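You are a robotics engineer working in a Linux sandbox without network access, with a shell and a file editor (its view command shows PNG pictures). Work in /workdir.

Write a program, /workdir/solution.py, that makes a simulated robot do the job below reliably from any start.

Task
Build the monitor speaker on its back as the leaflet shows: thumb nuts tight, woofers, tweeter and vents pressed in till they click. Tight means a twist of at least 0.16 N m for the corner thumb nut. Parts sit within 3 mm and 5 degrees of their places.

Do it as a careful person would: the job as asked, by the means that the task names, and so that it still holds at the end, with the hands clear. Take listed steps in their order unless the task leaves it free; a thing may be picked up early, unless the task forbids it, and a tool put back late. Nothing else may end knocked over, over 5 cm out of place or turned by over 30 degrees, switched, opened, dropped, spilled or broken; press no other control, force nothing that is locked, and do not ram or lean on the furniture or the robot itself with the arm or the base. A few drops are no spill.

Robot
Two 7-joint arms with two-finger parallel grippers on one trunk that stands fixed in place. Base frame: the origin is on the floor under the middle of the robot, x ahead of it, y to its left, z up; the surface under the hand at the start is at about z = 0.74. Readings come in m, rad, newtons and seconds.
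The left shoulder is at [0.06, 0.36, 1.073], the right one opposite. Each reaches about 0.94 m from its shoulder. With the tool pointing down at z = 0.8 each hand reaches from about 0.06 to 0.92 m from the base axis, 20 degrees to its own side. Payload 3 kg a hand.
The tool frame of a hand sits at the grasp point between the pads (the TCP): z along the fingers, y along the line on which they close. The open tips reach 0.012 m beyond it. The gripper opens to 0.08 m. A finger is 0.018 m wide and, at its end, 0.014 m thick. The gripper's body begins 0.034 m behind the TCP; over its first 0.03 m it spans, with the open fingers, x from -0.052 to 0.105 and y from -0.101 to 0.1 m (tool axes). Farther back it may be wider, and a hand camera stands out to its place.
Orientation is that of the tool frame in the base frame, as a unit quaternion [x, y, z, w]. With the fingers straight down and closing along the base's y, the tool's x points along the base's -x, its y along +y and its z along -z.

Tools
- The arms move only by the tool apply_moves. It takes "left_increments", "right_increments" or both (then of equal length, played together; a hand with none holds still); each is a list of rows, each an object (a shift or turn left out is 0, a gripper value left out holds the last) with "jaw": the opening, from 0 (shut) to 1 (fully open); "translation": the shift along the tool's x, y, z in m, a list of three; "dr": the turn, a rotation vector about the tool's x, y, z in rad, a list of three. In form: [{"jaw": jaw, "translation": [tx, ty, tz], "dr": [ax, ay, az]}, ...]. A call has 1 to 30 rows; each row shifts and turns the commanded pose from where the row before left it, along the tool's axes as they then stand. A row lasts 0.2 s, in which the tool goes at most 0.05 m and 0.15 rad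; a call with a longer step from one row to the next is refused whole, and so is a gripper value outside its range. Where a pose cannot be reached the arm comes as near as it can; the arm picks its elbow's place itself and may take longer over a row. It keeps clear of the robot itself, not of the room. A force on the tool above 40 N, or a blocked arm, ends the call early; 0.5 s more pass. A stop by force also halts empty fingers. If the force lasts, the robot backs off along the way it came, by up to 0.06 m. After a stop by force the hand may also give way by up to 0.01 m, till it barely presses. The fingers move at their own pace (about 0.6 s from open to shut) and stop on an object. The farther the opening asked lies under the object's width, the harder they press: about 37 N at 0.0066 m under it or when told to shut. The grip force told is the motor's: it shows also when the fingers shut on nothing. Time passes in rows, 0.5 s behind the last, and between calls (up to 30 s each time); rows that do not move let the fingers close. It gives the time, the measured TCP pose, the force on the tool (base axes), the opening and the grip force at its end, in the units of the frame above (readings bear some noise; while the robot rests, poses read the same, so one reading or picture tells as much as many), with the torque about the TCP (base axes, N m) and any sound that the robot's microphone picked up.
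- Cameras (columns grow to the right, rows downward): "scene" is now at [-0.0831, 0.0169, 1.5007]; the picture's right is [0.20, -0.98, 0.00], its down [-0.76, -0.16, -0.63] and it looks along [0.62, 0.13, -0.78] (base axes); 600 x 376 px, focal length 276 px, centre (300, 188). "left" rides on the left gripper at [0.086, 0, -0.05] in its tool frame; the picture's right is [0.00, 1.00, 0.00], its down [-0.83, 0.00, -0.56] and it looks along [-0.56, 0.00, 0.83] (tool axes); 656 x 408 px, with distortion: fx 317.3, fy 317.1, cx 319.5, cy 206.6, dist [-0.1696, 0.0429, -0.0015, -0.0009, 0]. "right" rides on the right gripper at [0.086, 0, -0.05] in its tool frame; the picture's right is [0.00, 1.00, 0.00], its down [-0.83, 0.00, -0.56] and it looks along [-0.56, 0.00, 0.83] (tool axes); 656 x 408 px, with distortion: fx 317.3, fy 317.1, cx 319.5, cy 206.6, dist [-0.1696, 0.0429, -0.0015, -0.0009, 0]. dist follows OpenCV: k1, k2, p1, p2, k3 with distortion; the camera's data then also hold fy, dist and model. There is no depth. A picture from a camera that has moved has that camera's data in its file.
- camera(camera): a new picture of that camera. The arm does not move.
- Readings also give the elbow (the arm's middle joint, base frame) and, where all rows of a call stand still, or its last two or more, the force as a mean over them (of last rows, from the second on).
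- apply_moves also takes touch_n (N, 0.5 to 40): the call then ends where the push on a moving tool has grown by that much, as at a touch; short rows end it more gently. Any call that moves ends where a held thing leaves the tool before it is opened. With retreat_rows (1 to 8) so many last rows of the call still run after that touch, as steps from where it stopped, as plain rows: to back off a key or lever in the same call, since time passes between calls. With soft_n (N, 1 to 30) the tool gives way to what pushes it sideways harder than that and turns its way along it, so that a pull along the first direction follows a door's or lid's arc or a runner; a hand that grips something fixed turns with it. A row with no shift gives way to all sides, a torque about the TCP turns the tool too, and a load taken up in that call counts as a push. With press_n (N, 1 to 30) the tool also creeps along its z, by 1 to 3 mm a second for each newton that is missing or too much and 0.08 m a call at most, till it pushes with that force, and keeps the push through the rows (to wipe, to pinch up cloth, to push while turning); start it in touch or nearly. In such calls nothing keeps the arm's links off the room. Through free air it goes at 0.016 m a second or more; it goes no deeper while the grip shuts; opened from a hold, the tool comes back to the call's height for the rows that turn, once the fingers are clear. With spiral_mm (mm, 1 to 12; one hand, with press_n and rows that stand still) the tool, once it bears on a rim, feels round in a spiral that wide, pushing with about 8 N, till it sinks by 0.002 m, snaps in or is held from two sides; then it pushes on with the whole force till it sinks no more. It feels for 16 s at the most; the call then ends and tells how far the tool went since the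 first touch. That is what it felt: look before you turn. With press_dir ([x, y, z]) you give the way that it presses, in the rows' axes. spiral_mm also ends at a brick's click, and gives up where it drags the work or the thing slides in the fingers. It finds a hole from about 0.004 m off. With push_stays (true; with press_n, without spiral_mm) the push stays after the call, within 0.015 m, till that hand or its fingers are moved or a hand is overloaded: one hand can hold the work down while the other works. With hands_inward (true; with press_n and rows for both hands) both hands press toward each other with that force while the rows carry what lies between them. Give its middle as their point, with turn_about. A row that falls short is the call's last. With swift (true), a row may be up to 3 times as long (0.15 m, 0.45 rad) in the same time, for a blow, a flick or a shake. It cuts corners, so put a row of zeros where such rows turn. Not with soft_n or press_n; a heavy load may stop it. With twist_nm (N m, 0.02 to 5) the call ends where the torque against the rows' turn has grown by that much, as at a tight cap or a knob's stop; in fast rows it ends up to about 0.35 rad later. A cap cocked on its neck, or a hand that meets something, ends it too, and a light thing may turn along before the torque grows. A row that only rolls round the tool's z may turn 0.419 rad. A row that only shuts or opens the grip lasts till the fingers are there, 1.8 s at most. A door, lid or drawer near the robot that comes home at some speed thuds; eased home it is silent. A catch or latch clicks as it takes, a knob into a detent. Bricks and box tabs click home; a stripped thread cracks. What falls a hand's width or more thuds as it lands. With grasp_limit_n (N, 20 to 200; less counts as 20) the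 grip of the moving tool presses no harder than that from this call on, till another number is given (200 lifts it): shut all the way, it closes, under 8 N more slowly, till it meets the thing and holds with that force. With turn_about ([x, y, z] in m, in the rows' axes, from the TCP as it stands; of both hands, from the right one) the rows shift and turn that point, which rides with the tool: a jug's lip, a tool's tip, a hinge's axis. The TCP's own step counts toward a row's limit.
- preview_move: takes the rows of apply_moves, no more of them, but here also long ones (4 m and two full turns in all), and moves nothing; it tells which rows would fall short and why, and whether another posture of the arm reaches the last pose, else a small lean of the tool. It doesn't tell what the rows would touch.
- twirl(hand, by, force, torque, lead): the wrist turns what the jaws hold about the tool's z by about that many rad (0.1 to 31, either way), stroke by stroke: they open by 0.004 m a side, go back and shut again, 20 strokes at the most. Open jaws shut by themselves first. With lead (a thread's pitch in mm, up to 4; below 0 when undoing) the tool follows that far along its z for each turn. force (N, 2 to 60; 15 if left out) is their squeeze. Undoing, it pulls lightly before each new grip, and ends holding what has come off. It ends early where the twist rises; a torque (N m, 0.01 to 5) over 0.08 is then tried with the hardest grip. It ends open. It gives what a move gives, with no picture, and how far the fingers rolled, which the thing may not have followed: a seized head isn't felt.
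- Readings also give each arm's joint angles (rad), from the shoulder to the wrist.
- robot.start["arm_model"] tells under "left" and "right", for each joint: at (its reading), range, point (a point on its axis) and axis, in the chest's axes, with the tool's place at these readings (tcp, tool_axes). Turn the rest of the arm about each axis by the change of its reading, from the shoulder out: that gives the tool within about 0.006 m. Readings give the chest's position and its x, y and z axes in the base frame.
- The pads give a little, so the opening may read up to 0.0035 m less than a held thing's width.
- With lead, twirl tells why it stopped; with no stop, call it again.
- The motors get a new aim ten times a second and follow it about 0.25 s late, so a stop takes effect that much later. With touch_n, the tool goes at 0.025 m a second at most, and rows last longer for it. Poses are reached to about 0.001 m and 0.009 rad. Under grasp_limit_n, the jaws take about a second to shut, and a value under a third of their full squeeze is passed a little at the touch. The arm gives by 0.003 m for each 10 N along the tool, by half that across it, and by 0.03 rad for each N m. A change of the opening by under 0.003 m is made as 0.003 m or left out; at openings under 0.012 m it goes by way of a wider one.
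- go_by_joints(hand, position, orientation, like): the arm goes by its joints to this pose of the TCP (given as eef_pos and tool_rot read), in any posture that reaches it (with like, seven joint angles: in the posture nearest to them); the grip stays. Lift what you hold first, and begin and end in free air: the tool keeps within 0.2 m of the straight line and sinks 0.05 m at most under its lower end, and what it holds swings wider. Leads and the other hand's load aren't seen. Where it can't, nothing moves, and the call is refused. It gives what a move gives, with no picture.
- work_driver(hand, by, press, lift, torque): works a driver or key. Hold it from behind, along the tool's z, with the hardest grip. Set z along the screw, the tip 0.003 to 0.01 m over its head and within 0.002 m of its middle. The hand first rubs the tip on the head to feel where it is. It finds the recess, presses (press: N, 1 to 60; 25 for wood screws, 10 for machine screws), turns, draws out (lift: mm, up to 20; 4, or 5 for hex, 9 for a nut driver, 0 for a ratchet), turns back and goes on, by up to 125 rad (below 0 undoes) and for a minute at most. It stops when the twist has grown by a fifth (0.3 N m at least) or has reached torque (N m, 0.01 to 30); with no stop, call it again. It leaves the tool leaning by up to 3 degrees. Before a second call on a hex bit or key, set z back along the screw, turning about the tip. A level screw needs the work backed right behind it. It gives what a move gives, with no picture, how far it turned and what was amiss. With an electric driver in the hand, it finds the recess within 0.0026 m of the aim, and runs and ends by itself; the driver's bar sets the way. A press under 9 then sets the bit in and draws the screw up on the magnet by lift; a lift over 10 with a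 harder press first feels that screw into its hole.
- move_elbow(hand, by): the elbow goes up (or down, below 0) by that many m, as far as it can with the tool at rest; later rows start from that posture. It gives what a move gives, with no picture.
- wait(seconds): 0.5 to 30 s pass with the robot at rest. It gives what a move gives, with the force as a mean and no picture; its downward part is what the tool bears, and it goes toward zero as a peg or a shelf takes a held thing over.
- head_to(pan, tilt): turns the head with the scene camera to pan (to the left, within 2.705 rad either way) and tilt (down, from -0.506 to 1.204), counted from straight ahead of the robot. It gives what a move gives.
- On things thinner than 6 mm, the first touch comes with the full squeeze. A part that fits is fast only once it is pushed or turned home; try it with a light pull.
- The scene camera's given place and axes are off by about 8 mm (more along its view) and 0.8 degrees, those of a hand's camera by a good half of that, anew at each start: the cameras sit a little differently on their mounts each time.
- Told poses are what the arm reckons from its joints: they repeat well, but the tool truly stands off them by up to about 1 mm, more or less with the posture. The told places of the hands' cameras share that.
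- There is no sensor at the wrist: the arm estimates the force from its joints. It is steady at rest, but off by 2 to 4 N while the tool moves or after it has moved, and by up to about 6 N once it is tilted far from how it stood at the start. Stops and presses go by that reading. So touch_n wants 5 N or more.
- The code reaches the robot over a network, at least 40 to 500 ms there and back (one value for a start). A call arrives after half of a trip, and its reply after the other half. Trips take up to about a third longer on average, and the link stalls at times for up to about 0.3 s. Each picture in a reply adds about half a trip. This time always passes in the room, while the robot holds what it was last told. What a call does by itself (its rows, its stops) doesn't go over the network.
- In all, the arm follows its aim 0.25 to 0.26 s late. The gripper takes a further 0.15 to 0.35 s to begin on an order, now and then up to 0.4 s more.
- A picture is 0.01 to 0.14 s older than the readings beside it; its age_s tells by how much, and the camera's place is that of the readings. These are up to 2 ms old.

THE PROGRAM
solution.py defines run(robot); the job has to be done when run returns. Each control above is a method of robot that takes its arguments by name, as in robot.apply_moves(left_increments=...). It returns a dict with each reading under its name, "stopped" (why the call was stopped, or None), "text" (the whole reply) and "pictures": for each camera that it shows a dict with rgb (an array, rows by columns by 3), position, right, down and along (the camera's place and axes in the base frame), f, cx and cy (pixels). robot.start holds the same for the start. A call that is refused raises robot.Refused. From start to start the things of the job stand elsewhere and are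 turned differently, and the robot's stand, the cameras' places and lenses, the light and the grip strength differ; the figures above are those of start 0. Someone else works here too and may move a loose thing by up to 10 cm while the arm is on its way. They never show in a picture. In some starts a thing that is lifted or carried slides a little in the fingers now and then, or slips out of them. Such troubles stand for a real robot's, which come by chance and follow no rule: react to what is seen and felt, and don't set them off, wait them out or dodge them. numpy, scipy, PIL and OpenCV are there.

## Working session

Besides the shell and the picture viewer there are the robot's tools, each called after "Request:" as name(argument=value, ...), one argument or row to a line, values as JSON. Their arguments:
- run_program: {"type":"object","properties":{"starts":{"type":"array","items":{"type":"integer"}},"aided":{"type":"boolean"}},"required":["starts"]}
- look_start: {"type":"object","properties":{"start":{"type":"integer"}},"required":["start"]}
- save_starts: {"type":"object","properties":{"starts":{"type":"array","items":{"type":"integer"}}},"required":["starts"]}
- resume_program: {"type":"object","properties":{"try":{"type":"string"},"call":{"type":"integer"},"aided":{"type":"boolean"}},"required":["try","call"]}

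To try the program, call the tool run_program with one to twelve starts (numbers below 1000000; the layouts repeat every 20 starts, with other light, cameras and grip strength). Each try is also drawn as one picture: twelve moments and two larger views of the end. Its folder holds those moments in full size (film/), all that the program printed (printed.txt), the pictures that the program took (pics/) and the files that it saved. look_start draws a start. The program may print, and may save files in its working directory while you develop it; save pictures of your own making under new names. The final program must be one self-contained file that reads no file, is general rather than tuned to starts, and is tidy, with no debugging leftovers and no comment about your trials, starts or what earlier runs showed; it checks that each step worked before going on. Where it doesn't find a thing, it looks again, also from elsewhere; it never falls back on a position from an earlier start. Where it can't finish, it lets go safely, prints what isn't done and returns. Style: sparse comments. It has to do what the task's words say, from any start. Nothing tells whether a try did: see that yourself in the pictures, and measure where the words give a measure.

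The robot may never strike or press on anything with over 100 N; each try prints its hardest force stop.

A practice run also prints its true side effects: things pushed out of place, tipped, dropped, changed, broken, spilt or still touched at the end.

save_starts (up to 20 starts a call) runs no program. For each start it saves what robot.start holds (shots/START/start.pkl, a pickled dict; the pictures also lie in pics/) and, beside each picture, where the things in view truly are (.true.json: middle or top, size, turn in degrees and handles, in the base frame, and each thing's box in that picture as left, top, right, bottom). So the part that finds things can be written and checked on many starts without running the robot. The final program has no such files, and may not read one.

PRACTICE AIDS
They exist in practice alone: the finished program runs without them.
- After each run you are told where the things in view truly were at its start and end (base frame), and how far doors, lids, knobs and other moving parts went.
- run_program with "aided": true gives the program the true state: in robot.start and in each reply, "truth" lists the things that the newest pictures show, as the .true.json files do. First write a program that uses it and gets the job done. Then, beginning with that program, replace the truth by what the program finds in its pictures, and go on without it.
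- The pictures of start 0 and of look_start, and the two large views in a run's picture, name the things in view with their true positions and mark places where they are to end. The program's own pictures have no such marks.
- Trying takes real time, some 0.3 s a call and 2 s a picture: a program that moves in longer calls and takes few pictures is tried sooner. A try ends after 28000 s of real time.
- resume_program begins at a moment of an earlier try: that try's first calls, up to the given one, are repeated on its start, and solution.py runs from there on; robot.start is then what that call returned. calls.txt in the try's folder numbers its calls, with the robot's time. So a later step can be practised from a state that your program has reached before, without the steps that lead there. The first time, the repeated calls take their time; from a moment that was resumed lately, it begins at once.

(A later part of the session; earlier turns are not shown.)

```bash
cd /workdir && cat src/c_parts.py
```

```text
# ---------------------------------------------------------------- parts

CORNERS = [(a, b) for a in (-1, 1) for b in (-1, 1)]
BAFFLE_REST = TABLE + 23 * MM
FLOOR, POST_TOP, STUD_TOP, FACE = 14, 84, 105, 93
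GREEN = np.array([1, -0.4, 0.3])
YELLOW = np.array([-0.8, -0.2, 0.3])
ORANGE = np.array([-1, 0, 0.5])


def spot(x=0, y=0, z=0, yaw=0):
    """A pose from millimetres and degrees."""
    return flat(x * MM, y * MM, z * MM, yaw * DEG)


class Grip:
    """Where the tool sits on a part, how wide the part is there, how wide the fingers come, and how poor it is.

    If they come at a slant, they turn the part by that angle as they shut."""

    def __init__(self, T, width, opening, cost=0, slant=0):
        self.T, self.width, self.opening, self.cost, self.slant = T, width * MM, opening * MM, cost, slant

    def at(self, T, slant=0):
        return Grip(T, self.width / MM, min(self.opening / MM + 20 * abs(slant), 80), self.cost, slant)

    def on(self, T):
        """The tool's pose before it shuts on a part at T."""
        return nudge(T @ self.T, [0, 0, 0, self.slant, 0, 0])


def from_above(width, opening, z, yaws=range(0, 360, 15), x=0, frame=np.eye(4), cost=0):
    return [Grip(frame @ spot(x, 0, z, yaw) @ pose(R=DOWN), width, opening, cost) for yaw in yaws]


def top_edges(solid, eye, colour, crease, spacing):
    edges = box_edges(solid, eye, colour, crease, spacing)
    return edges[edges[:, 2] > solid.T[2, 3] + solid.half[2] - 1e-5]


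def circles(radius, *heights, n=12):
    return np.vstack([ring(radius, z, ANY, n=n)[:, :3] for z in heights])


def grid(*axes):
    return np.array(list(product(*axes))) * MM


def either_way_up(height):
    return [spot(), pose([0, 0, height * MM], DOWN)]


def beyond(x, y, half_x, half_y):
    return np.maximum(np.abs(x) - half_x, np.abs(y) - half_y)


def between(value, low, high):
    return (low <= value) & (value <= high)


class Part:
    """Sizes are in mm about the middle of the part's underside.

    Its signs pair regions, seen from above at its level, with the tints that they have or lack.
    It meets its seat when it is rim above it, and is swayed (mm, mm, degrees) to find the way in.
    Its spare grips only serve to move it out of a tight place.
    Its skin is points that show its tint from any side; turned over by a flip it is the same."""
    rest, turns, ends, least = spot(), range(0, 180, 10), (0,), 0.7
    symmetry, flips, hover, spare, tint = (0, 180), [spot()], 45, [], None
    soft, feet, slants = False, 0, (0, 15)
    in_hand = (4, 1, 4, 1, 6, 2)

    @property
    def body(self):
        return self.solids

    @cached_property
    def points(self):
        return np.vstack([solid.surface() for solid in self.body])

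    def pieces(self):
        return [(solid, self.tint) for solid in self.body]

    def as_held(self, grip, gap):
        return self

    def pinched(self, T, grip):
        """Whether the pads of a tool at T, in the part's frame, shut on its whole width."""
        x, y, z = apply(inv(T), self.points).T
        y = y[(np.abs(x) < 9 * MM) & (np.abs(y) < grip.opening / 2) & between(z, -9 * MM, 9.5 * MM)]
        return len(y) > 0 and np.ptp(y) > 0.92 * grip.width - 4 * MM

    def laid(self, grip):
        """How a hand with that grip can set the part on the level z = 0: so that it rights itself, or on its side."""
        for tip in (0, 10, -10, 20, -20, 30, -30, 90, -90, 103, -103):
            T = nudge(self.rest @ grip.T, [0, 0, 0, 0, tip * DEG, 0]) @ inv(grip.T)
            T = raised(T, -apply(T, self.points)[:, 2].min() if tip else 0)
            short = 1.5 * MM - hand_bottom(T @ grip.T, grip.opening)
            if short < (4 if abs(tip) < 90 else 16) * MM and tilt_of(T @ grip.T) < 52 * DEG:
                return raised(T, max(short, 0))

    def let_go(self, grip):
        """How far over its seat the part may be when the fingers open, the best first."""
        return [0.0]


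class Round(Part):
    turns, symmetry = [0], range(0, 360, 15)
    in_hand = (0.15, 0.5, 4, 0.3, 0.3, 0)
    sway = (1, 1, 0)


class Frame(Part):
    name, radius, least, tint = 'speaker frame', 0.13, 0.48, 'black'
    base = box(-114.7, 114.7, -59.7, 59.7, 0, FLOOR)
    posts = [piece for a, b in CORNERS for piece in (
        box(a * 99.5, a * 108.5, b * 44.4, b * 54.5, FLOOR, POST_TOP),
        box(a * 94.4, a * 100.5, b * 39.3, b * 45.4, FLOOR, POST_TOP),
        box(a * 94.4, a * 99, b * 52.7, b * 54.5, FLOOR, POST_TOP),
        box(a * 107.7, a * 109.5, b * 39.3, b * 44, FLOOR, POST_TOP))]
    studs = [drum(2.85, POST_TOP, STUD_TOP - 0.5, 104 * a, 49 * b) for a, b in CORNERS]
    pins = [drum(2.4, FLOOR, 21.4, 17 * a, 28 * a) for a in (-1, 1)]
    ridges = [ridge for a, b in CORNERS for ridge in (
        box(63 * a - 17.7, 63 * a + 17.7, 31.6 * b - 1.95, 31.6 * b + 1.95, FLOOR, 18),
        box(63 * a + 28 * b - 1.95, 63 * a + 28 * b + 1.95, -17.7, 17.7, FLOOR, 18))]
    solids = posts + studs
    body = [base] + studs + [box(a * 94, a * 110, b * 39, b * 55, FLOOR, POST_TOP) for a, b in CORNERS]
    level, turns = FLOOR, range(0, 180, 5)

    def pieces(self):
        return [(solid, self.tint) for solid in [self.base, *self.solids]]

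    def signs(self, x, y):
        out = beyond(x, y, 115, 60)
        return [(out < -20, 'slate', True), (between(out, -12, 0), 'slate', True),
                (between(out, 2, 14), 'slate', False)]

    def edges(self, eye):
        return np.vstack([box_edges(self.base, eye, DARK, spacing=6)]
                         + [box_edges(ridge, eye, DARK, spacing=8) for ridge in self.ridges]
                         + [drum_edges(pin, eye, LIGHT, n=12) for pin in self.pins]
                         + [drum_edges(stud, eye, ANY, n=10) for stud in self.studs]
                         + [top_edges(post, eye, ANY, ANY, 3) for post in self.posts]
                         + [box_edges(post, eye, ANY, spacing=7) for post in self.posts])


class Crossover(Part):
    name, radius, level = 'crossover board', 0.045, 2
    solids = [box(-25, 25, -36, 36, 0, 1.5), drum(11.4, 0, 20.3), drum(13.4, 18.3, 20.3),
              drum(4.8, 0, 11.8, -13, 26), drum(4.8, 0, 11.8, 13, -26)]
    grips = from_above(26, 44, 22, (90, 270)) + from_above(26, 44, 25, (0, 180))
    spare = from_above(26, 44, 25, cost=1)
    rim, sway = 7.5, (0.9, 0.9, 1)
    tint, skin = 'green', np.r_[grid((-23.5, 23.5), np.linspace(-34.5, 34.5, 7), [1]), grid((-12, 0, 12), (-34.5, 34.5), [1])]

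    def signs(self, x, y):
        out, r = beyond(x, y, 25, 36), np.hypot(x, y)
        return [((out < 0) & (r > 18), 'green', True), (r < 10, 'green', False),
                (between(out, 2, 10), 'green', False)]

    def edges(self, eye):
        coil = ring(13.4, 20.3, np.array([-0.5, 1, 0]))
        return np.vstack([box_edges(self.solids[0], eye, GREEN, spacing=3), coil[coil[:, 6:8] @ eye[:2] < 0]]
                         + [ring(2.75, 1.5, -GREEN, 17 * a, 28 * a, 12) for a in (-1, 1)]
                         + [drum_edges(cap, eye, YELLOW, n=12) for cap in self.solids[3:]])


class Pad(Part):
    name, radius, level, least = 'damping pad', 0.037, 28, 0.6
    grips = (from_above(48, 68, 19, (90, 270)) + from_above(48, 68, 22, (90, 270), cost=3)
             + from_above(56, 76, 19, (0, 180), -5, cost=0.5) + from_above(56, 76, 19, (0, 180), 5, cost=0.5))
    spare = [grip for a in (0, -12, 12, -24, 24) for grip in
             from_above(52, 76, 22, (90 + a, 270 + a), cost=1 + abs(a) / 12)
             + from_above(60, 80, 22, (a, 180 + a), cost=1 + abs(a) / 12)]
    soft, in_hand = True, (0.1, 0.3, 3, 0.2, 0.3, 0.3)
    rim, tint, skin, flips = 5.5, 'wool', grid((-21, 0, 21), (-25, 0, 25), (3, 27)), either_way_up(30)

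    def __init__(self, x=24, y=28):
        self.block = box(-x, x, -y, y, 0, 30)
        self.solids = [box(2 - x, x - 2, 2 - y, y - 2, 2, 28)]

    @property
    def body(self):
        return [self.block]

    def let_go(self, grip):
        return np.arange(0, 16, 5) * MM

    def as_held(self, grip, gap):
        half = gap / 2 / MM
        return Pad(x=half) if abs(grip.T[0, 1]) > 0.7 else Pad(y=half)

    def signs(self, x, y):
        out = beyond(x, y, 24, 28)
        return [(out < -10, 'felt', True), (between(out, -8, 0), 'felt', True),
                (between(out, 2, 10), 'felt', False), (between(out, 12, 22), 'felt', False)]

    def edges(self, eye):
        return box_edges(self.block, eye, ANY, spacing=3, rounding=4)


class Board(Part):
    grips, hover = from_above(6, 24, 65, (0, 180)), 115
    rim, sway, in_hand = 70, (0.4, 1.2, 0.3), (8, 0.2, 8, 0.1, 8, 0.1)
    tint, flips, slants = 'walnut', either_way_up(70), (0, 15, 30)

    def __init__(self, name, half):
        self.name, self.radius = name, half * MM
        self.solids = [box(-half, half, -3, 3, 0, 70)]
        flat_down = pose([0, 0, 35 * MM], rot([90 * DEG, 0, 0]))
        self.by_ends = [grip for end in (-90, 90) for x in (0, -18, 18) for grip in from_above(
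            6, 40, half - 5, (0, 180), x, pose([0, 0, 35 * MM], rot([0, end * DEG, 0])), abs(x) / 18)]
        self.spare = self.by_ends + [grip for x in (0, -0.35, 0.35, -0.7, 0.7) for grip in
                                     from_above(6, 14, 65, (0, 180), x * half, cost=2 + 2 * abs(x))
                                     + from_above(70, 80, 0, (0, 180), x * half, flat_down, abs(x))]
        self.skin = grid(np.linspace(1 - half, half - 1, 6), (-2, 2), (1, 35, 69))

    def let_go(self, grip):
        return np.arange(0, 40, 6) * MM

    def edges(self, eye):
        return box_edges(self.solids[0], eye, ANY, ANY, 3, 1)


class Rack(Part):
    """With the boards that stand in its slots."""
    name, radius, level, turns, least = 'board rack', 0.12, 26, range(0, 180, 5), 0.5
    ends, tint = (0, 180), 'walnut'
    slots = [spot(0, 45, 8), spot(0, 0, 8), spot(-58, -45, 8), spot(58, -45, 8)]
    body = [box(-105, 105, -59.5, 59.5, 0, 26)]

    def __init__(self, boards=()):
        self.solids = ([box(-105, 105, -59.5, 59.5, 0, 8)]
                       + [box(-105, 105, y + 3.8 * s, y + 11.4 * s, 8, 25.5) for y in (-45, 0, 45) for s in (-1, 1)]
                       + [board.part.solids[0].moved(board.slot) for board in boards])

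    def pieces(self):
        return [(solid, self.tint) for solid in self.solids]

    def signs(self, x, y):
        out = beyond(x, y, 105, 60)
        return [(out < -20, 'wood', True), (between(out, -12, 0), 'wood', True),
                (between(out, 4, 30), 'wood', False)]

    def edges(self, eye):
        return np.vstack([box_edges(solid, eye, ANY, ANY, 8) for solid in self.solids])


class Leaflet(Part):
    """It leans back from its front edge."""
    name, radius, level, turns = 'leaflet', 0.22, 0, range(-4, 5)
    solids = [box(-4, 2, -218, 218, 0, 310).moved(pose(R=rot([0, 26 * DEG, 0]))), box(0, 250, -250, 250, 0, 2)]

    def signs(self, x, y):
        return [(beyond(x, y, 2, 208) < 0, 'step', True), (beyond(x - 50, y, 35, 200) < 0, 'print', True),
                (beyond(x, np.abs(y) - 230, 2, 16) < 0, 'step', False)]


class Baffle(Part):
    """Its origin is in its face. It is held by the web between two of its holes."""
    name, radius, level, turns, rest = 'front baffle', 0.13, 23, range(0, 180, 5), spot(z=23)
    solids = [box(-115, 115, -60, 60, -9, 0)]
    grips, hover = from_above(26, 36, 3, (90, 270), 25.5) + from_above(26, 36, 3, (90, 270), -25.5), 110
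    rim, sway, in_hand, feet = 21, (1, 1, 0.3), (4, 2, 4, 2, 6, 4), 14 * MM
    holes = [drum(radius, -9, 0.1, x, y) for radius, x, y in ((17, 0, 0), (27, -62, 0), (27, 62, 0), (11.5, 0, -36), (11.5, 0, 36))]
    tint, skin = 'cream', np.r_[grid(np.linspace(-113, 113, 9), (-58, 58), [0]), grid((-113, -26, 26, 113), (-20, 20), [0])]

    @cached_property
    def points(self):
        points = self.solids[0].surface()
        return points[np.all([hole.distance(points + 1e-6 * UP) > 0 for hole in self.holes], 0)]

    def pieces(self):
        return super().pieces() + [(hole, 'hole') for hole in self.holes]

    def pinched(self, T, grip):
        return T[2, 3] < 6 * MM and tilt_of(T) < 5 * DEG

    def signs(self, x, y):
        out, r = beyond(x, y, 115, 60), np.hypot(np.abs(x) - 62, y)
        return [((out < 0) & (r > 30) & (np.abs(x) > 20), 'cream', True), (r < 25, 'cream', False),
                (between(out, 2, 12), 'cream', False)]

    def edges(self, eye):
        return np.vstack([box_edges(self.solids[0], eye, LIGHT, spacing=8), ring(17.05, 0, DARK)]
                         + [ring(3.55, 0, DARK, 104 * a, 49 * b, 12) for a, b in CORNERS]
                         + [ring(27.05, 0, DARK, x=62 * s, n=48) for s in (-1, 1)]
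                         + [ring(11.57, 0, DARK, y=36 * s, n=24) for s in (-1, 1)])


class Nut(Round):
    name, radius, level, least = 'thumb nut', 0.012, 13.5, 0.62
    solids = [drum(11, 0, 13.2)]
    grips = from_above(22, 38, 15.5)
    rim, start, top = 10.5, 4.5, 13.2
    tint, skin = 'steel', circles(9.5, 3, 12)

    def signs(self, x, y):
        r = np.hypot(x, y)
        return [(r < 2.5, 'pit', True), (between(r, 5, 9), 'steel', True), (between(r, 18, 24), 'bare', True)]

    def edges(self, eye):
        if eye[2] > 7 * MM:
            return np.vstack([ring(11, self.top, ANY), ring(3.25, 12.9, DARK, n=16)])
        return np.vstack([ring(11, 2, ANY), ring(5.8, 0, ANY, n=16), ring(3.1, 0, DARK, n=16)])


class Plug(Round):
    """It is set into its hole, and then pushed home on its flange by fingertips so far apart."""
    tint = 'black'

    def let_go(self, grip):
        return [max((self.rim + 13.5) * MM - grip.T[2, 3], 4 * MM)]


class Tweeter(Plug):
    name, radius, level = 'tweeter', 0.018, 23
    solids = [drum(17.8, 16.2, 22.9), drum(13.5, 0, 16.2)]
    grips = from_above(35.5, 52, 25)
    rim, top, apart, skin = 16.2, 23, 22, circles(16.8, 17, 22)

    def signs(self, x, y):
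        r = np.hypot(x, y)
        return [(between(r, 11, 17), 'black', True), (between(r, 20, 28), 'black', False)]

    def edges(self, eye):
        return drum_edges(self.solids[0], eye, DARK, n=40)


class Woofer(Plug):
    name, radius, level = 'woofer', 0.03, 36
    solids = [drum(29, 29.7, 36), drum(18, 0, 29.7)]
    grips = from_above(58, 76, 38)
    rim, top, apart, skin = 29.7, 37.5, 48, circles(28, 30.5, 36)

    def signs(self, x, y):
        r = np.hypot(x, y)
        return [(between(r, 8, 19), 'wood', True), (between(r, 22, 28), 'black', True)]

    def edges(self, eye):
        return np.vstack([drum_edges(drum(29, 29.7, 37), eye, DARK, n=48), ring(20.63, 36.1, ORANGE, n=48)])


class Vent(Plug):
    name, radius = 'bass vent', 0.02
    solids = [drum(12.1, 30, 37.7), drum(8.2, 0, 30)]
    grips = from_above(24, 42, 39)
    rim, top, apart, skin = 30, 38, 10, np.r_[circles(11.2, 31, 37, n=8), circles(7.3, 1, 15, n=8)]
    in_hand = (2, 0.5, 4, 1, 4, 0)

    def edges(self, eye):
        tube = drum_edges(self.solids[1], eye, DARK, n=24)
        edges = np.vstack([tube[tube[:, 2] < 29.9 * MM], drum_edges(self.solids[0], eye, DARK)])
        behind = edges[:, :3] + 3 * (edges[:, :3] - eye)
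        return edges[~np.any([solid.hides(behind, eye, -0.8 * MM) for solid in self.solids], 0)]


class LyingVent(Vent):
    """It is taken by its tube, such that the flange stays free for the other hand."""
    level, turns, ends = 12, range(0, 360, 15), (0, 180)
    rest = pose([0, 0, 11 * MM], rot([0, 82.5 * DEG, 0])) @ spot(z=-19)
    grips = from_above(16, 34, 14.5, [0], -11, inv(rest))
    spare = from_above(44, 58, 14.5, range(0, 360, 90), 0, inv(rest), 0.5) + from_above(44, 58, 14.5, frame=inv(rest), cost=1.5)
    in_hand, by_flange = (3, 0.5, 3, 0, 5, 2), from_above(24, 42, 39, [180])
    flips = [spot(yaw=yaw) for yaw in range(0, 360, 3)]

    def signs(self, x, y):
        out = np.minimum(beyond(x, y, 19, 8), beyond(x - 15, y, 4, 12))
        return [(out < 0, 'black', True), (between(out, 2, 6), 'black', False),
                (between(out, 8, 14), 'black', False)]


LEAFLET, FRAME, CROSSOVER, PAD, BAFFLE = Leaflet(), Frame(), Crossover(), Pad(), Baffle()
LONG_BOARD, SHORT_BOARD = Board('long side board', 98), Board('short side board', 43.5)
NUT, TWEETER, VENT, LYING_VENT, WOOFER = Nut(), Tweeter(), Vent(), LyingVent(), Woofer()


class Seat:
    """A part's place on the frame."""

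    def __init__(self, part, *place):
        self.part, self.T = part, spot(*place)


STEPS = [[Seat(CROSSOVER, 0, 0, FLOOR)],
         [Seat(PAD, 63 * s, 0, FLOOR) for s in (-1, 1)],
         [Seat(LONG_BOARD, 0, 49 * s, FLOOR) for s in (-1, 1)],
         [Seat(SHORT_BOARD, 104 * s, 0, FLOOR, 90) for s in (-1, 1)],
         [Seat(BAFFLE, 0, 0, FACE)],
         [Seat(NUT, 104 * a, 49 * b, FACE) for a, b in CORNERS],
         [Seat(TWEETER, 0, 0, FACE - TWEETER.rim)],
         [Seat(VENT, 0, 36 * s, FACE - VENT.rim) for s in (-1, 1)],
         [Seat(WOOFER, 62 * s, 0, FACE - WOOFER.rim) for s in (-1, 1)]]
SEATS = [seat for step in STEPS for seat in step]


class Speaker(Part):
    """The frame with the seats filled so far. Once the baffle is on, it is known by that."""
    name, radius, turns = FRAME.name, FRAME.radius, FRAME.turns

    def __init__(self, filled=()):
        self.filled = list(filled)
        self.closed = any(seat.part is BAFFLE for seat in filled)
        self.added = [solid.moved(seat.T) for seat in filled for solid in seat.part.solids]
        self.solids = FRAME.solids + self.added
        self.level, self.least = (FACE, 0.6) if self.closed else (FLOOR, FRAME.least)

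    @property
    def body(self):
        return FRAME.body + self.added

    def pieces(self):
        return FRAME.pieces() + [(solid.moved(seat.T), tint) for seat in self.filled for solid, tint in seat.part.pieces()]

    def signs(self, x, y):
        if self.closed:
            return BAFFLE.signs(x, y)
        if not self.filled:
            return FRAME.signs(x, y)
        floor = (beyond(x, y, 115, 60) < 0) & (beyond(np.abs(x) - 63, y, 28, 32) > 0)
        return [CROSSOVER.signs(x, y)[0], (floor, 'bare', False), FRAME.signs(x, y)[2]]

    def edges(self, eye):
        if not self.closed:
            return FRAME.edges(eye)
        edges = BAFFLE.edges(eye - FACE * MM * UP)
        edges[:, 2] += FACE * MM
        for solid in self.added:
            if solid.round:
                edges = edges[solid.distance(edges[:, :3]) > 1.5 * MM]
        return edges
```

```bash
cd /workdir && cat src/d_find.py; grep -n "find\|board rack" runs/040_start136/log.txt | head -20 | cut -c1-200; grep "board rack" runs/040_start13*/log.txt | grep loc | awk '{print $1,$(NF-1),$NF}' | sed 's/runs.040_start//; s/.log.txt//' | tr '\n' ' '
```

```text
# ---------------------------------------------------------------- finding things

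def ramp(value, zero, one):
    return np.clip((value - zero) / (one - zero), 0, 1)


def tints_of(colours):
    """How far each pixel has each tint."""
    r, g, b = np.log(np.maximum(colours, 0.02)).astype(np.float32).transpose(2, 0, 1)
    light, warm, green = (r + g + b) / 3, r - b, g - (r + b) / 2
    grey = ramp(np.abs(warm), 0.4, 0.2) * ramp(green, 0.25, 0.12)
    paper = cv2.blur(light + 2 * np.clip(warm, -0.2, 0.2), (5, 1))
    detail = cv2.blur(np.abs(light - cv2.GaussianBlur(light, (0, 0), 3)), (9, 9))
    return {
        'step': ramp(np.roll(paper, -2, 0) - np.roll(paper, 2, 0), 0.02, 0.15),
        'print': ramp(detail, 0.015, 0.05),
        'slate': grey * ramp(light, -0.25, -0.45),
        'black': cv2.morphologyEx(grey * ramp(light, -0.45, -0.75), cv2.MORPH_CLOSE, np.ones((5, 5))),
        'steel': grey * ramp(light, -0.6, -0.3) * ramp(warm, 0.15, 0.05),
        'bare': ramp(np.abs(warm), 0.2, 0.1) * ramp(np.abs(green), 0.2, 0.1)
        * ramp(light, -0.7, -0.5) * ramp(light, 0.45, 0.3),
        'pit': ramp(cv2.GaussianBlur(light, (0, 0), 2) - light, 0.03, 0.3),
        'felt': ramp(warm, 0.02, 0.09) * ramp(warm, 0.4, 0.3) * ramp(light, -0.25, -0.05),
        'cream': ramp(warm, 0.04, 0.12) * ramp(warm, 0.5, 0.35) * ramp(light, -0.05, 0.15),
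        'wood': ramp(warm, 0.1, 0.3) * ramp(green, 0.35, 0.2) * np.maximum(ramp(light, 0.1, -0.1), warm > 0.5),
        'wool': ramp(warm, 0.04, 0.1) * ramp(warm, 0.4, 0.3) * ramp(light, -0.95, -0.7),
        'walnut': ramp(r - g, 0.08, 0.18) * ramp(green - 0.05 * warm, 0.08, 0.03) * ramp(light, 0, -0.25),
        'green': ramp(green, 0.12, 0.28)}


def paint(mask, view, solid, value):
    """Fills the outline of the solid, with a margin."""
    points = Solid(solid.T, solid.half + 3 * MM, solid.round).surface(0.015)
    uv = view.project(points[(points - view.eye) @ view.T[:3, 2] > 0.02])
    if len(uv) > 2:
        cv2.fillConvexPoly(mask, cv2.convexHull(np.round(uv).astype(np.int32)), value)


def among(strangers, T, part):
    """Whether a part at T would lie where there have been other things from the start."""
    return (np.hypot(*(strangers[:, :2] - T[:2, 3]).T) < 0.4 * part.radius).sum() > 400 * part.radius - 3


class Thing:
    """A part and where it is: resting, askew after a fall, or lost near there. A board has its slot in the rack."""

    def __init__(self, part, T, slot=None, state='resting'):
        self.part, self.T, self.slot, self.state = part, T, slot, state
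        self.origin = T[:2, 3]

    @property
    def p(self):
        return self.T[:3, 3]

    @property
    def body(self):
        return [solid.moved(self.T) for solid in self.part.body]

    @property
    def solids(self):
        return [solid.moved(self.T) for solid in self.part.solids]

    def move(self, T, boards):
        self.T = T
        for board in boards:
            board.T = T @ board.slot


class Plan:
    """Pictures merged into maps of the table from above, without what the solids cover."""
    CELL, MIDDLE, HALF = 2 * MM, (0.6, 0), (0.4, 0.62)

    def __init__(self, views, solids=(), middle=MIDDLE, half=HALF):
        self.views, self.solids = views, list(solids)
        self.X, self.Y = np.meshgrid(*[m + np.arange(-h, h, self.CELL) for m, h in zip(middle, half)], indexing='ij')
        self.masks = [self.unblocked(view) for view in views]

    def unblocked(self, view):
        mask = np.ones(view.rgb.shape[:2], np.uint8)
        for solid in view.blockers + view.carried + self.solids:
            paint(mask, view, solid, 0)
        return mask

    def tints(self, level):
        """Which cells are seen at that height, and how far each of them has each tint."""
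        points = np.dstack([self.X, self.Y, np.full(self.X.shape, TABLE + level * MM)])
        total, weights = np.zeros(points.shape), np.zeros(self.X.shape)
        for view, mask in zip(self.views, self.masks):
            uv = view.project(points)
            seen = view.inside(uv) & (sample(mask, uv, cv2.INTER_NEAREST) > 0)
            weight = seen / ((points - view.eye) ** 2).sum(-1) ** 5
            total += sample(view.image(0.7), uv) * weight[..., None]
            weights += weight
        seen = weights > 0
        total[~seen], weights[~seen] = 1, 1
        return seen, tints_of(total / weights[..., None])

    def matches(self, part, count):
        """The scores and poses at which the maps look most like the part, the best first."""
        seen, tints = self.tints(part.level)
        n = int((part.radius + 0.035) / self.CELL)
        a, b = np.mgrid[-n:n + 1, -n:n + 1] * self.CELL / MM
        best, best_turn = np.zeros(self.X.shape), np.zeros(self.X.shape)
        for turn in np.array(part.turns) * DEG:
            c, s, score = np.cos(turn), np.sin(turn), 1
            for region, tint, has in part.signs(c * a + s * b, c * b - s * a):
                found = np.where(seen, tints[tint] if has else 1 - tints[tint], 0.3 if has else 0.85)
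                score = score * cv2.filter2D(found.astype(np.float32), -1, region / np.float32(region.sum()))
            best_turn[score > best] = turn
            best = np.maximum(best, score)
        matches, least = [], max(0.2, 0.45 * best.max())
        while len(matches) < count and best.max() > least:
            i = np.unravel_index(best.argmax(), best.shape)
            matches.append((best[i], flat(self.X[i], self.Y[i], TABLE, best_turn[i]) @ part.rest))
            best[np.hypot(self.X - self.X[i], self.Y - self.Y[i]) < max(0.025, part.radius / 2)] = 0
        return matches

    def find(self, part, count=1, strangers=np.zeros((0, 3))):
        """The poses, off the strangers, at which both the part's colours and its edges agree with the pictures."""
        found = []
        for score, T in self.matches(part, count + (2 if part.radius > 0.1 else 6)):
            if among(strangers, T, part):
                continue
            best = max((self.confirm(part, T @ inv(part.rest) @ spot(yaw=end) @ part.rest) for end in part.ends),
                       key=lambda f: f.share)
            if best.shows(part) and best.share * score ** 0.5 > 0.85 * part.least:
                found.append((best.share * score ** 0.5, best.T))
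        poses = []
        for _, T in sorted(found, key=lambda f: -f[0]):
            if all(norm(T[:3, 3] - other[:3, 3]) > part.radius for other in poses):
                poses.append(T)
        return poses[:count]

    def confirm(self, part, T):
        def sight(view):
            return len(placed_edges(view, part, T, self.solids)[0]) / norm(view.eye - T[:3, 3]) ** 1.5

        views = sorted(self.views, key=sight, reverse=True)[:2]
        turn = 1.2 * (part.turns[1] - part.turns[0]) * DEG if len(part.turns) > 1 else 0
        return max((locate(view, part, T, 0.005 + 0.12 * part.radius, turn, solids=self.solids) for view in views),
                   key=lambda f: f.share * f.count / (f.count + 15))

    def clutter(self):
        """Points on the tops of unknown things, and points of the table with the free room round each."""
        seen, tints = self.tints(12)
        other = cv2.morphologyEx((tints['bare'] < 0.5).astype(np.uint8), cv2.MORPH_OPEN, np.ones((3, 3))) > 0
        room = cv2.distanceTransform((seen & ~other).astype(np.uint8), cv2.DIST_L2, 5) * self.CELL
        tops = np.dstack([self.X, self.Y, np.full(self.X.shape, TABLE + 30 * MM)])
        return tops[::2, ::2][other[::2, ::2]], np.dstack([self.X, self.Y, room])[::10, ::10].reshape(-1, 3)


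class Hunt:
    """Seeks a fallen part in any pose, by where its tint shows although nothing known has it there."""
    ALIKE = {'wool': ('cream', 'walnut'), 'cream': ('wool',), 'steel': ('black', 'hole'), 'black': ('hole',)}

    def __init__(self, views, part, things, strangers):
        self.views, self.part, self.strangers = views, part, strangers
        self.solids = [solid for thing in things for solid in thing.solids]
        self.pieces = sorted(((solid.moved(thing.T), tint) for thing in things for solid, tint in thing.part.pieces()),
                             key=lambda piece: piece[0].T[2, 3] + piece[0].half[2])
        self.support = KDTree(np.vstack([apply(thing.T, thing.part.points) for thing in things] + [strangers]))
        self.maps = [self.maps_of(view) for view in views]
        self.middle = part.skin.mean(0)
        self.hull = part.points[ConvexHull(part.points, qhull_options='QJ').vertices]

    def maps_of(self, view):
        """For each pixel, how badly it suits a point on the part, and a point just beside it."""
        tints, own = tints_of(view.image(1)), self.part.tint
        off_table = (np.abs(view.ground() - Plan.MIDDLE) > Plan.HALF).any(-1)
        old = np.uint8(off_table | (tints['bare'] > 0.5) & (own == 'steel'))
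        for uv in np.vstack([view.project(self.strangers - depth * UP) for depth in (0, 25 * MM)]):
            cv2.circle(old, np.round(uv).astype(int).tolist(), 6, 1, -1)
        for solid, tint in self.pieces:
            paint(old, view, solid, int(tint in (None, own, *self.ALIKE.get(own, ()))))
        for solid in view.blockers:
            paint(old, view, solid, 2)
        tinted = tints[own] > 0.4
        fresh = np.uint8(tinted & (old == 0))
        far, deep = (cv2.distanceTransform(mask, cv2.DIST_L2, 5) for mask in (1 - fresh, fresh))
        on = (far / (far + 1.5) + far / (far + 20)) / 2
        on[tinted & (old == 1) | (old == 2)] = on[[0, -1]] = on[:, [0, -1]] = 0.3
        return on, deep / (deep + 3)

    def miss(self, p, turns):
        """How badly the poses, given by the part's middle and its turn, suit the pictures."""
        R, ways = turns.as_matrix(), ring(1, 0, ANY, n=8)[:, 6:8]
        skin = p[:, None] + (self.part.skin - self.middle) @ R.transpose(0, 2, 1)
        miss = 20 * np.maximum(TABLE - p[:, 2] - (R[:, 2] @ (self.hull - self.middle).T).min(1), 0)
        for view, (on, beside) in zip(self.views, self.maps):
            uv = view.project(skin)
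            rim = np.take_along_axis(uv, (uv @ ways.T).argmax(1)[..., None], 1) + 3 * ways
            miss += (sample(on, uv).mean(1) + 0.4 * sample(beside, rim).mean(1)) / len(self.views)
        return miss

    def guesses(self, middle, half, climbers=120, tries=12):
        """Poses improved from random ones by ever smaller random steps, the best first."""
        n = int(np.prod(half) * 6e5)
        p = np.random.uniform([*np.subtract(middle, half), TABLE], [*np.add(middle, half), TABLE + 0.13], (2 * n, 3))
        level = Rotation.from_rotvec(np.outer(np.random.rand(n), 360 * DEG * UP))
        turns = Rotation.concatenate([Rotation.random(n), level * Rotation.from_matrix(self.part.rest[:3, :3])])
        best = self.miss(p, turns).argsort()[:climbers]
        for size in np.geomspace(1, 0.03, 36):
            steps = size * np.random.randn(climbers, tries, 6) * (np.arange(tries) > 0)[:, None]
            steps, best = steps.reshape(-1, 6), best.repeat(tries)
            p, turns = p[best] + 0.012 * steps[:, :3], Rotation.from_rotvec(0.35 * steps[:, 3:]) * turns[best]
            miss = self.miss(p, turns)
            best = miss.reshape(climbers, tries).argmin(1) + tries * np.arange(climbers)
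        return [pose(p[i], turns[i].as_matrix()) @ pose(-self.middle) for i in best[miss[best].argsort()]]

    def merit(self, found):
        """High where edges and tint bear the fit out, and the part lies on something but in nothing."""
        points = apply(found.T, [self.middle, *self.part.points])
        afloat = min(points[:, 2].min() - TABLE - self.part.feet, self.support.query(points)[0].min())
        inside = points[:, 2] < TABLE - 3 * MM
        for solid, tint in self.pieces:
            depth = -solid.distance(points)
            inside = inside & (depth < 0) if tint == 'hole' else inside | (depth > 3 * MM)
        if inside[0] or self.part.radius < 0.04 and among(self.strangers, pose(points[0]), self.part):
            return 0
        miss = self.miss(apply(found.T, [self.middle]), Rotation.from_matrix(found.T[None, :3, :3]))[0]
        sound = min(ramp(afloat, 12 * MM, 5 * MM), ramp(inside.mean(), 0.06, 0.01))
        return found.share * found.count / (found.count + 40) * (1 - miss) * (1 + sound) / 2

    def refine(self, T):
        return fit(self.views, self.part, fit(self.views, self.part, T, [6] * 6, self.solids).T, [6] * 6, self.solids)

    def find(self, middle, half, likely=()):
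        """The merit and the pose of the best fit within half of the middle, or at one of the likely poses."""
        part, tried, fits = self.part, [], [self.refine(T) for T in likely]
        for T in self.guesses(middle, half):
            if len(tried) < 14 and all(tree.query(apply(T, self.hull))[0].max() > 5 * MM for tree in tried):
                tried.append(KDTree(apply(T, part.points)))
                fits.append(self.refine(T))
        best = max(fits, key=self.merit)
        best = max(best, self.refine(best.T @ pose(self.middle, DOWN) @ pose(-self.middle)), key=self.merit)
        return self.merit(best), max((best.T @ flip for flip in part.flips), key=lambda T: (T @ inv(part.rest))[2, 2])
47: find speaker frame 1 [([0.559, -0.026], 18)]
48: find board rack 1 [([0.519, 0.254], 94)]
49: find front baffle 1 [([0.337, -0.045], 94)]
50: find woofer 2 [([0.369, -0.431], 4), ([0.656, -0.219], -4)]
51: find crossover board 1 [([0.458, -0.438], 2)]
52: find damping pad 2 [([0.347, 0.223], 53), ([0.666, 0.188], 44)]
53: find tweeter 1 [([0.35, -0.226], 4)]
54: find bass vent 2 [([0.575, -0.389], 129), ([0.53, -0.278], 81)]
55: find thumb nut 4 [([0.319, -0.316], -1), ([0.397, -0.282], 1), ([0.467, -0.222], -2), ([0.475, -0.169], 1)]
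198: loc 30 board rack [-0.53  0.67  0.  ] [0.   0.   0.06] 0.51 n246
199: loc 30 board rack [-0.52  0.69  0.  ] [0.   0.   0.07] 0.52 n247
241: loc 36 board rack [-0.02  0.34  0.  ] [0.   0.   0.08] 0.65 n310
252: loc 37 board rack [-0.29  0.2   0.  ] [0.   0.   0.06] 0.64 n322
261: loc 38 board rack [0.01 0.06 0.  ] [0.   0.   0.04] 0.65 n325
272: loc 39 board rack [-0.23  0.11  0.  ] [ 0.    0.   -0.03] 0.63 n332
284: loc 40 board rack [ 0.51 -0.27  0.  ] [ 0.  0. -0.] 0.63 n331
293: loc 41 board rack [-0.35  0.18  0.  ] [ 0.    0.   -0.02] 0.63 n315
305: loc 42 board rack [ 0.03 -0.07  0.  ] [0.   0.   0.04] 0.62 n328
314: loc 43 board rack [-0.05  0.16  0.  ] [ 0.    0.   -0.01] 0.64 n335
130: 0.69 n339 130: 0.77 n400 130: 0.82 n317 130: 0.81 n512 131: 0.69 n330 131: 0.75 n341 131: 0.78 n480 131: 0.83 n295 132: 0.67 n304 132: 0.78 n407 132: 0.89 n342 132: 0.90 n556 133: 0.67 n312 133: 0.73 n342 133: 0.83 n323 133: 0.83 n527 134: 0.69 n328 134: 0.81 n399 134: 0.81 n511 134: 0.83 n304 135: 0.69 n325 135: 0.69 n343 135: 0.82 n555 135: 0.85 n319 136: 0.51 n246 136: 0.52 n247 136: 0.65 n310 136: 0.64 n322 136: 0.65 n325 136: 0.63 n332 136: 0.63 n331 136: 0.63 n315 136: 0.62 n328 136: 0.64 n335 137: 0.73 n344 137: 0.78 n364 137: 0.85 n318 137: 0.90 n521 138: 0.75 n377 138: 0.76 n376 138: 0.83 n530 138: 0.84 n329 139: 0.70 n359 139: 0.73 n389 139: 0.85 n568 139: 0.86 n320 
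```

```bash
cd /workdir && cat dbg.py; cat t_h5.py; sed -n 1,48p runs/040_start136/log.txt | cut -c1-150 | grep -v "^  #"
```

```text
from lib import *
ALLSEATS=[s for st in STEPS for s in st]
def unpid(p):
    if isinstance(p,str): return globals()[p]
    if p[0]=='pad': return Pad(*p[1])
    if p[0]=='speaker': return Speaker([ALLSEATS[i] for i in p[1]])
    r=Rack([]); r.solids=[Solid(*b) for b in p[1]]; return r
def rundir(run): return glob.glob('/workdir/runs/%s*'%run)[0]
def load(run,n):
    d=pickle.load(open(rundir(run)+'/dbg/%03d.pkl'%int(n),'rb'))
    v=View(d['pic'],d['fix'],d['tool'],d['gap'],d['white']); v.name='%s %s'%(run,n); v.items=[(unpid(i[0]),i[1],[Solid(*b) for b in i[2]]) for i in d['items']]; v.extra=d; return v
if __name__=='__main__':
    # dbg.py run cols scale [run/]n[r][:crop] ...
    ims=[]
    if os.path.exists('v/a.png'): os.remove('v/a.png')
    for a in sys.argv[4:]:
        n,*c=a.split(':'); crop=None; run=sys.argv[1]
        if '/' in n: run,n=n.split('/')
        v=load(run,n.rstrip('r'))
        if c: crop=eval(c[0])
        ims.append(label(draw(v,[] if n.endswith('r') else v.items,crop,float(sys.argv[3])),v.name))
    sheet(ims,int(sys.argv[2]))
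from t_h3 import *
import time
from multiprocessing import Pool
def likely_of(f,d,h):
    if 'likely' in d: return d['likely']
    if isinstance(h.part,Board) and d['half'][0]<0.2:
        R=[T for p,T in d['things'] if p[0]=='rack'][0]; used=[T for p,T in d['things'] if isinstance(p,str) and 'BOARD' in p]
        return [R@s@spot(x) for s in Rack.slots[:2] if all(norm((R@s)[:3,3]-u[:3,3])>0.01 for u in used) for x in range(-60,61,6)]
    return []
def one(a):
    f,seed=a
    d,h=hunt_of(f); t=time.time(); np.random.seed(seed); m,T=h.find(d['middle'],d['half'],likely_of(f,d,h)); e=err(d,h.part,T)
    return '%s/%s %s v%d %.2f e%.0f,%.0f%s %.0fs'%(f.split('/')[1].replace('_start','_'),f.split('/')[-1][:-4],h.part.name.split()[0 if h.part.name[0] in 'ls' else -1][:5],len(h.views),m,*e,' BAD' if e[0]>4 or e[1]>7 else '',time.time()-t)
if __name__=='__main__':
    fs=[f for p in sys.argv[1:] for f in (['runs/%s/hunts/%s.pkl'%tuple(p.split('/'))] if '/' in p else sorted(glob.glob('runs/%s*/hunts/*.pkl'%p),key=lambda f:(f.split('/')[1],int(f.split('/')[-1][:-4]))))]
    with Pool(2) as P: R=P.map(one,[(f,s) for f in fs for s in range(int(os.environ.get('N',1)))])
    for i in range(0,len(R),4): print(' | '.join(R[i:i+4]))
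-- calibrate right front baffle
 loc 9 front baffle [ 0.92 -2.66  1.89] [ 0.15 -0.23 -1.13] 1.00 n314
 loc 10 front baffle [ 4.6  -0.55  2.07] [ 0.14  0.17 -1.21] 1.00 n280
 loc 11 front baffle [2.94 4.38 1.91] [ 0.12  0.15 -1.28] 0.98 n307
 loc 12 front baffle [-1.56  4.17  1.91] [-0.13  0.16 -1.28] 0.98 n285
 loc 9 front baffle [-0.09  0.3  -0.09] [-0.03 -0.09  0.06] 1.00 n314
 loc 10 front baffle [ 0.05 -0.24  0.17] [-0.05  0.05 -0.01] 1.00 n280
 loc 11 front baffle [ 0.07  0.24 -0.06] [ 0.17 -0.08 -0.08] 0.98 n307
 loc 12 front baffle [ 0.03 -0.21  0.04] [ 0.09  0.14 -0.08] 0.98 n285
   -> True [ 4.6 -0.5  1.7] [ 0.2 -0.1 -0.1]
-- calibrate left front baffle
 loc 13 front baffle [-7.55  3.09  5.94] [0.22 0.14 0.52] 1.00 n313
 loc 14 front baffle [-0.52  9.76  5.26] [0.19 0.   0.53] 0.99 n246
 loc 15 front baffle [7.65 5.12 5.59] [-0.13 -0.23  0.63] 0.95 n298
 loc 16 front baffle [ 6.33 -3.24  5.03] [0.16 0.1  0.3 ] 0.73 n209
 loc 16 front baffle [-17.1   -3.65   6.16] [-0.23 -0.12  0.6 ] 1.00 n284
 loc 13 front baffle [-0.22 -0.23  0.36] [ 0.12  0.22 -0.02] 1.00 n313
 loc 14 front baffle [ 0.13  0.06 -0.3 ] [ 0.24  0.13 -0.01] 0.99 n246
 loc 15 front baffle [-0.08 -0.32  0.02] [ 0.01 -0.24  0.08] 0.95 n298
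 loc 16 front baffle [0.19 0.11 0.57] [-0.19 -0.22  0.06] 1.00 n284
   -> True [0.3 3.9 9.2] [ 0.1 -0.1 -0.1]
 find speaker frame 1 [([0.559, -0.026], 18)]
 find board rack 1 [([0.519, 0.254], 94)]
```

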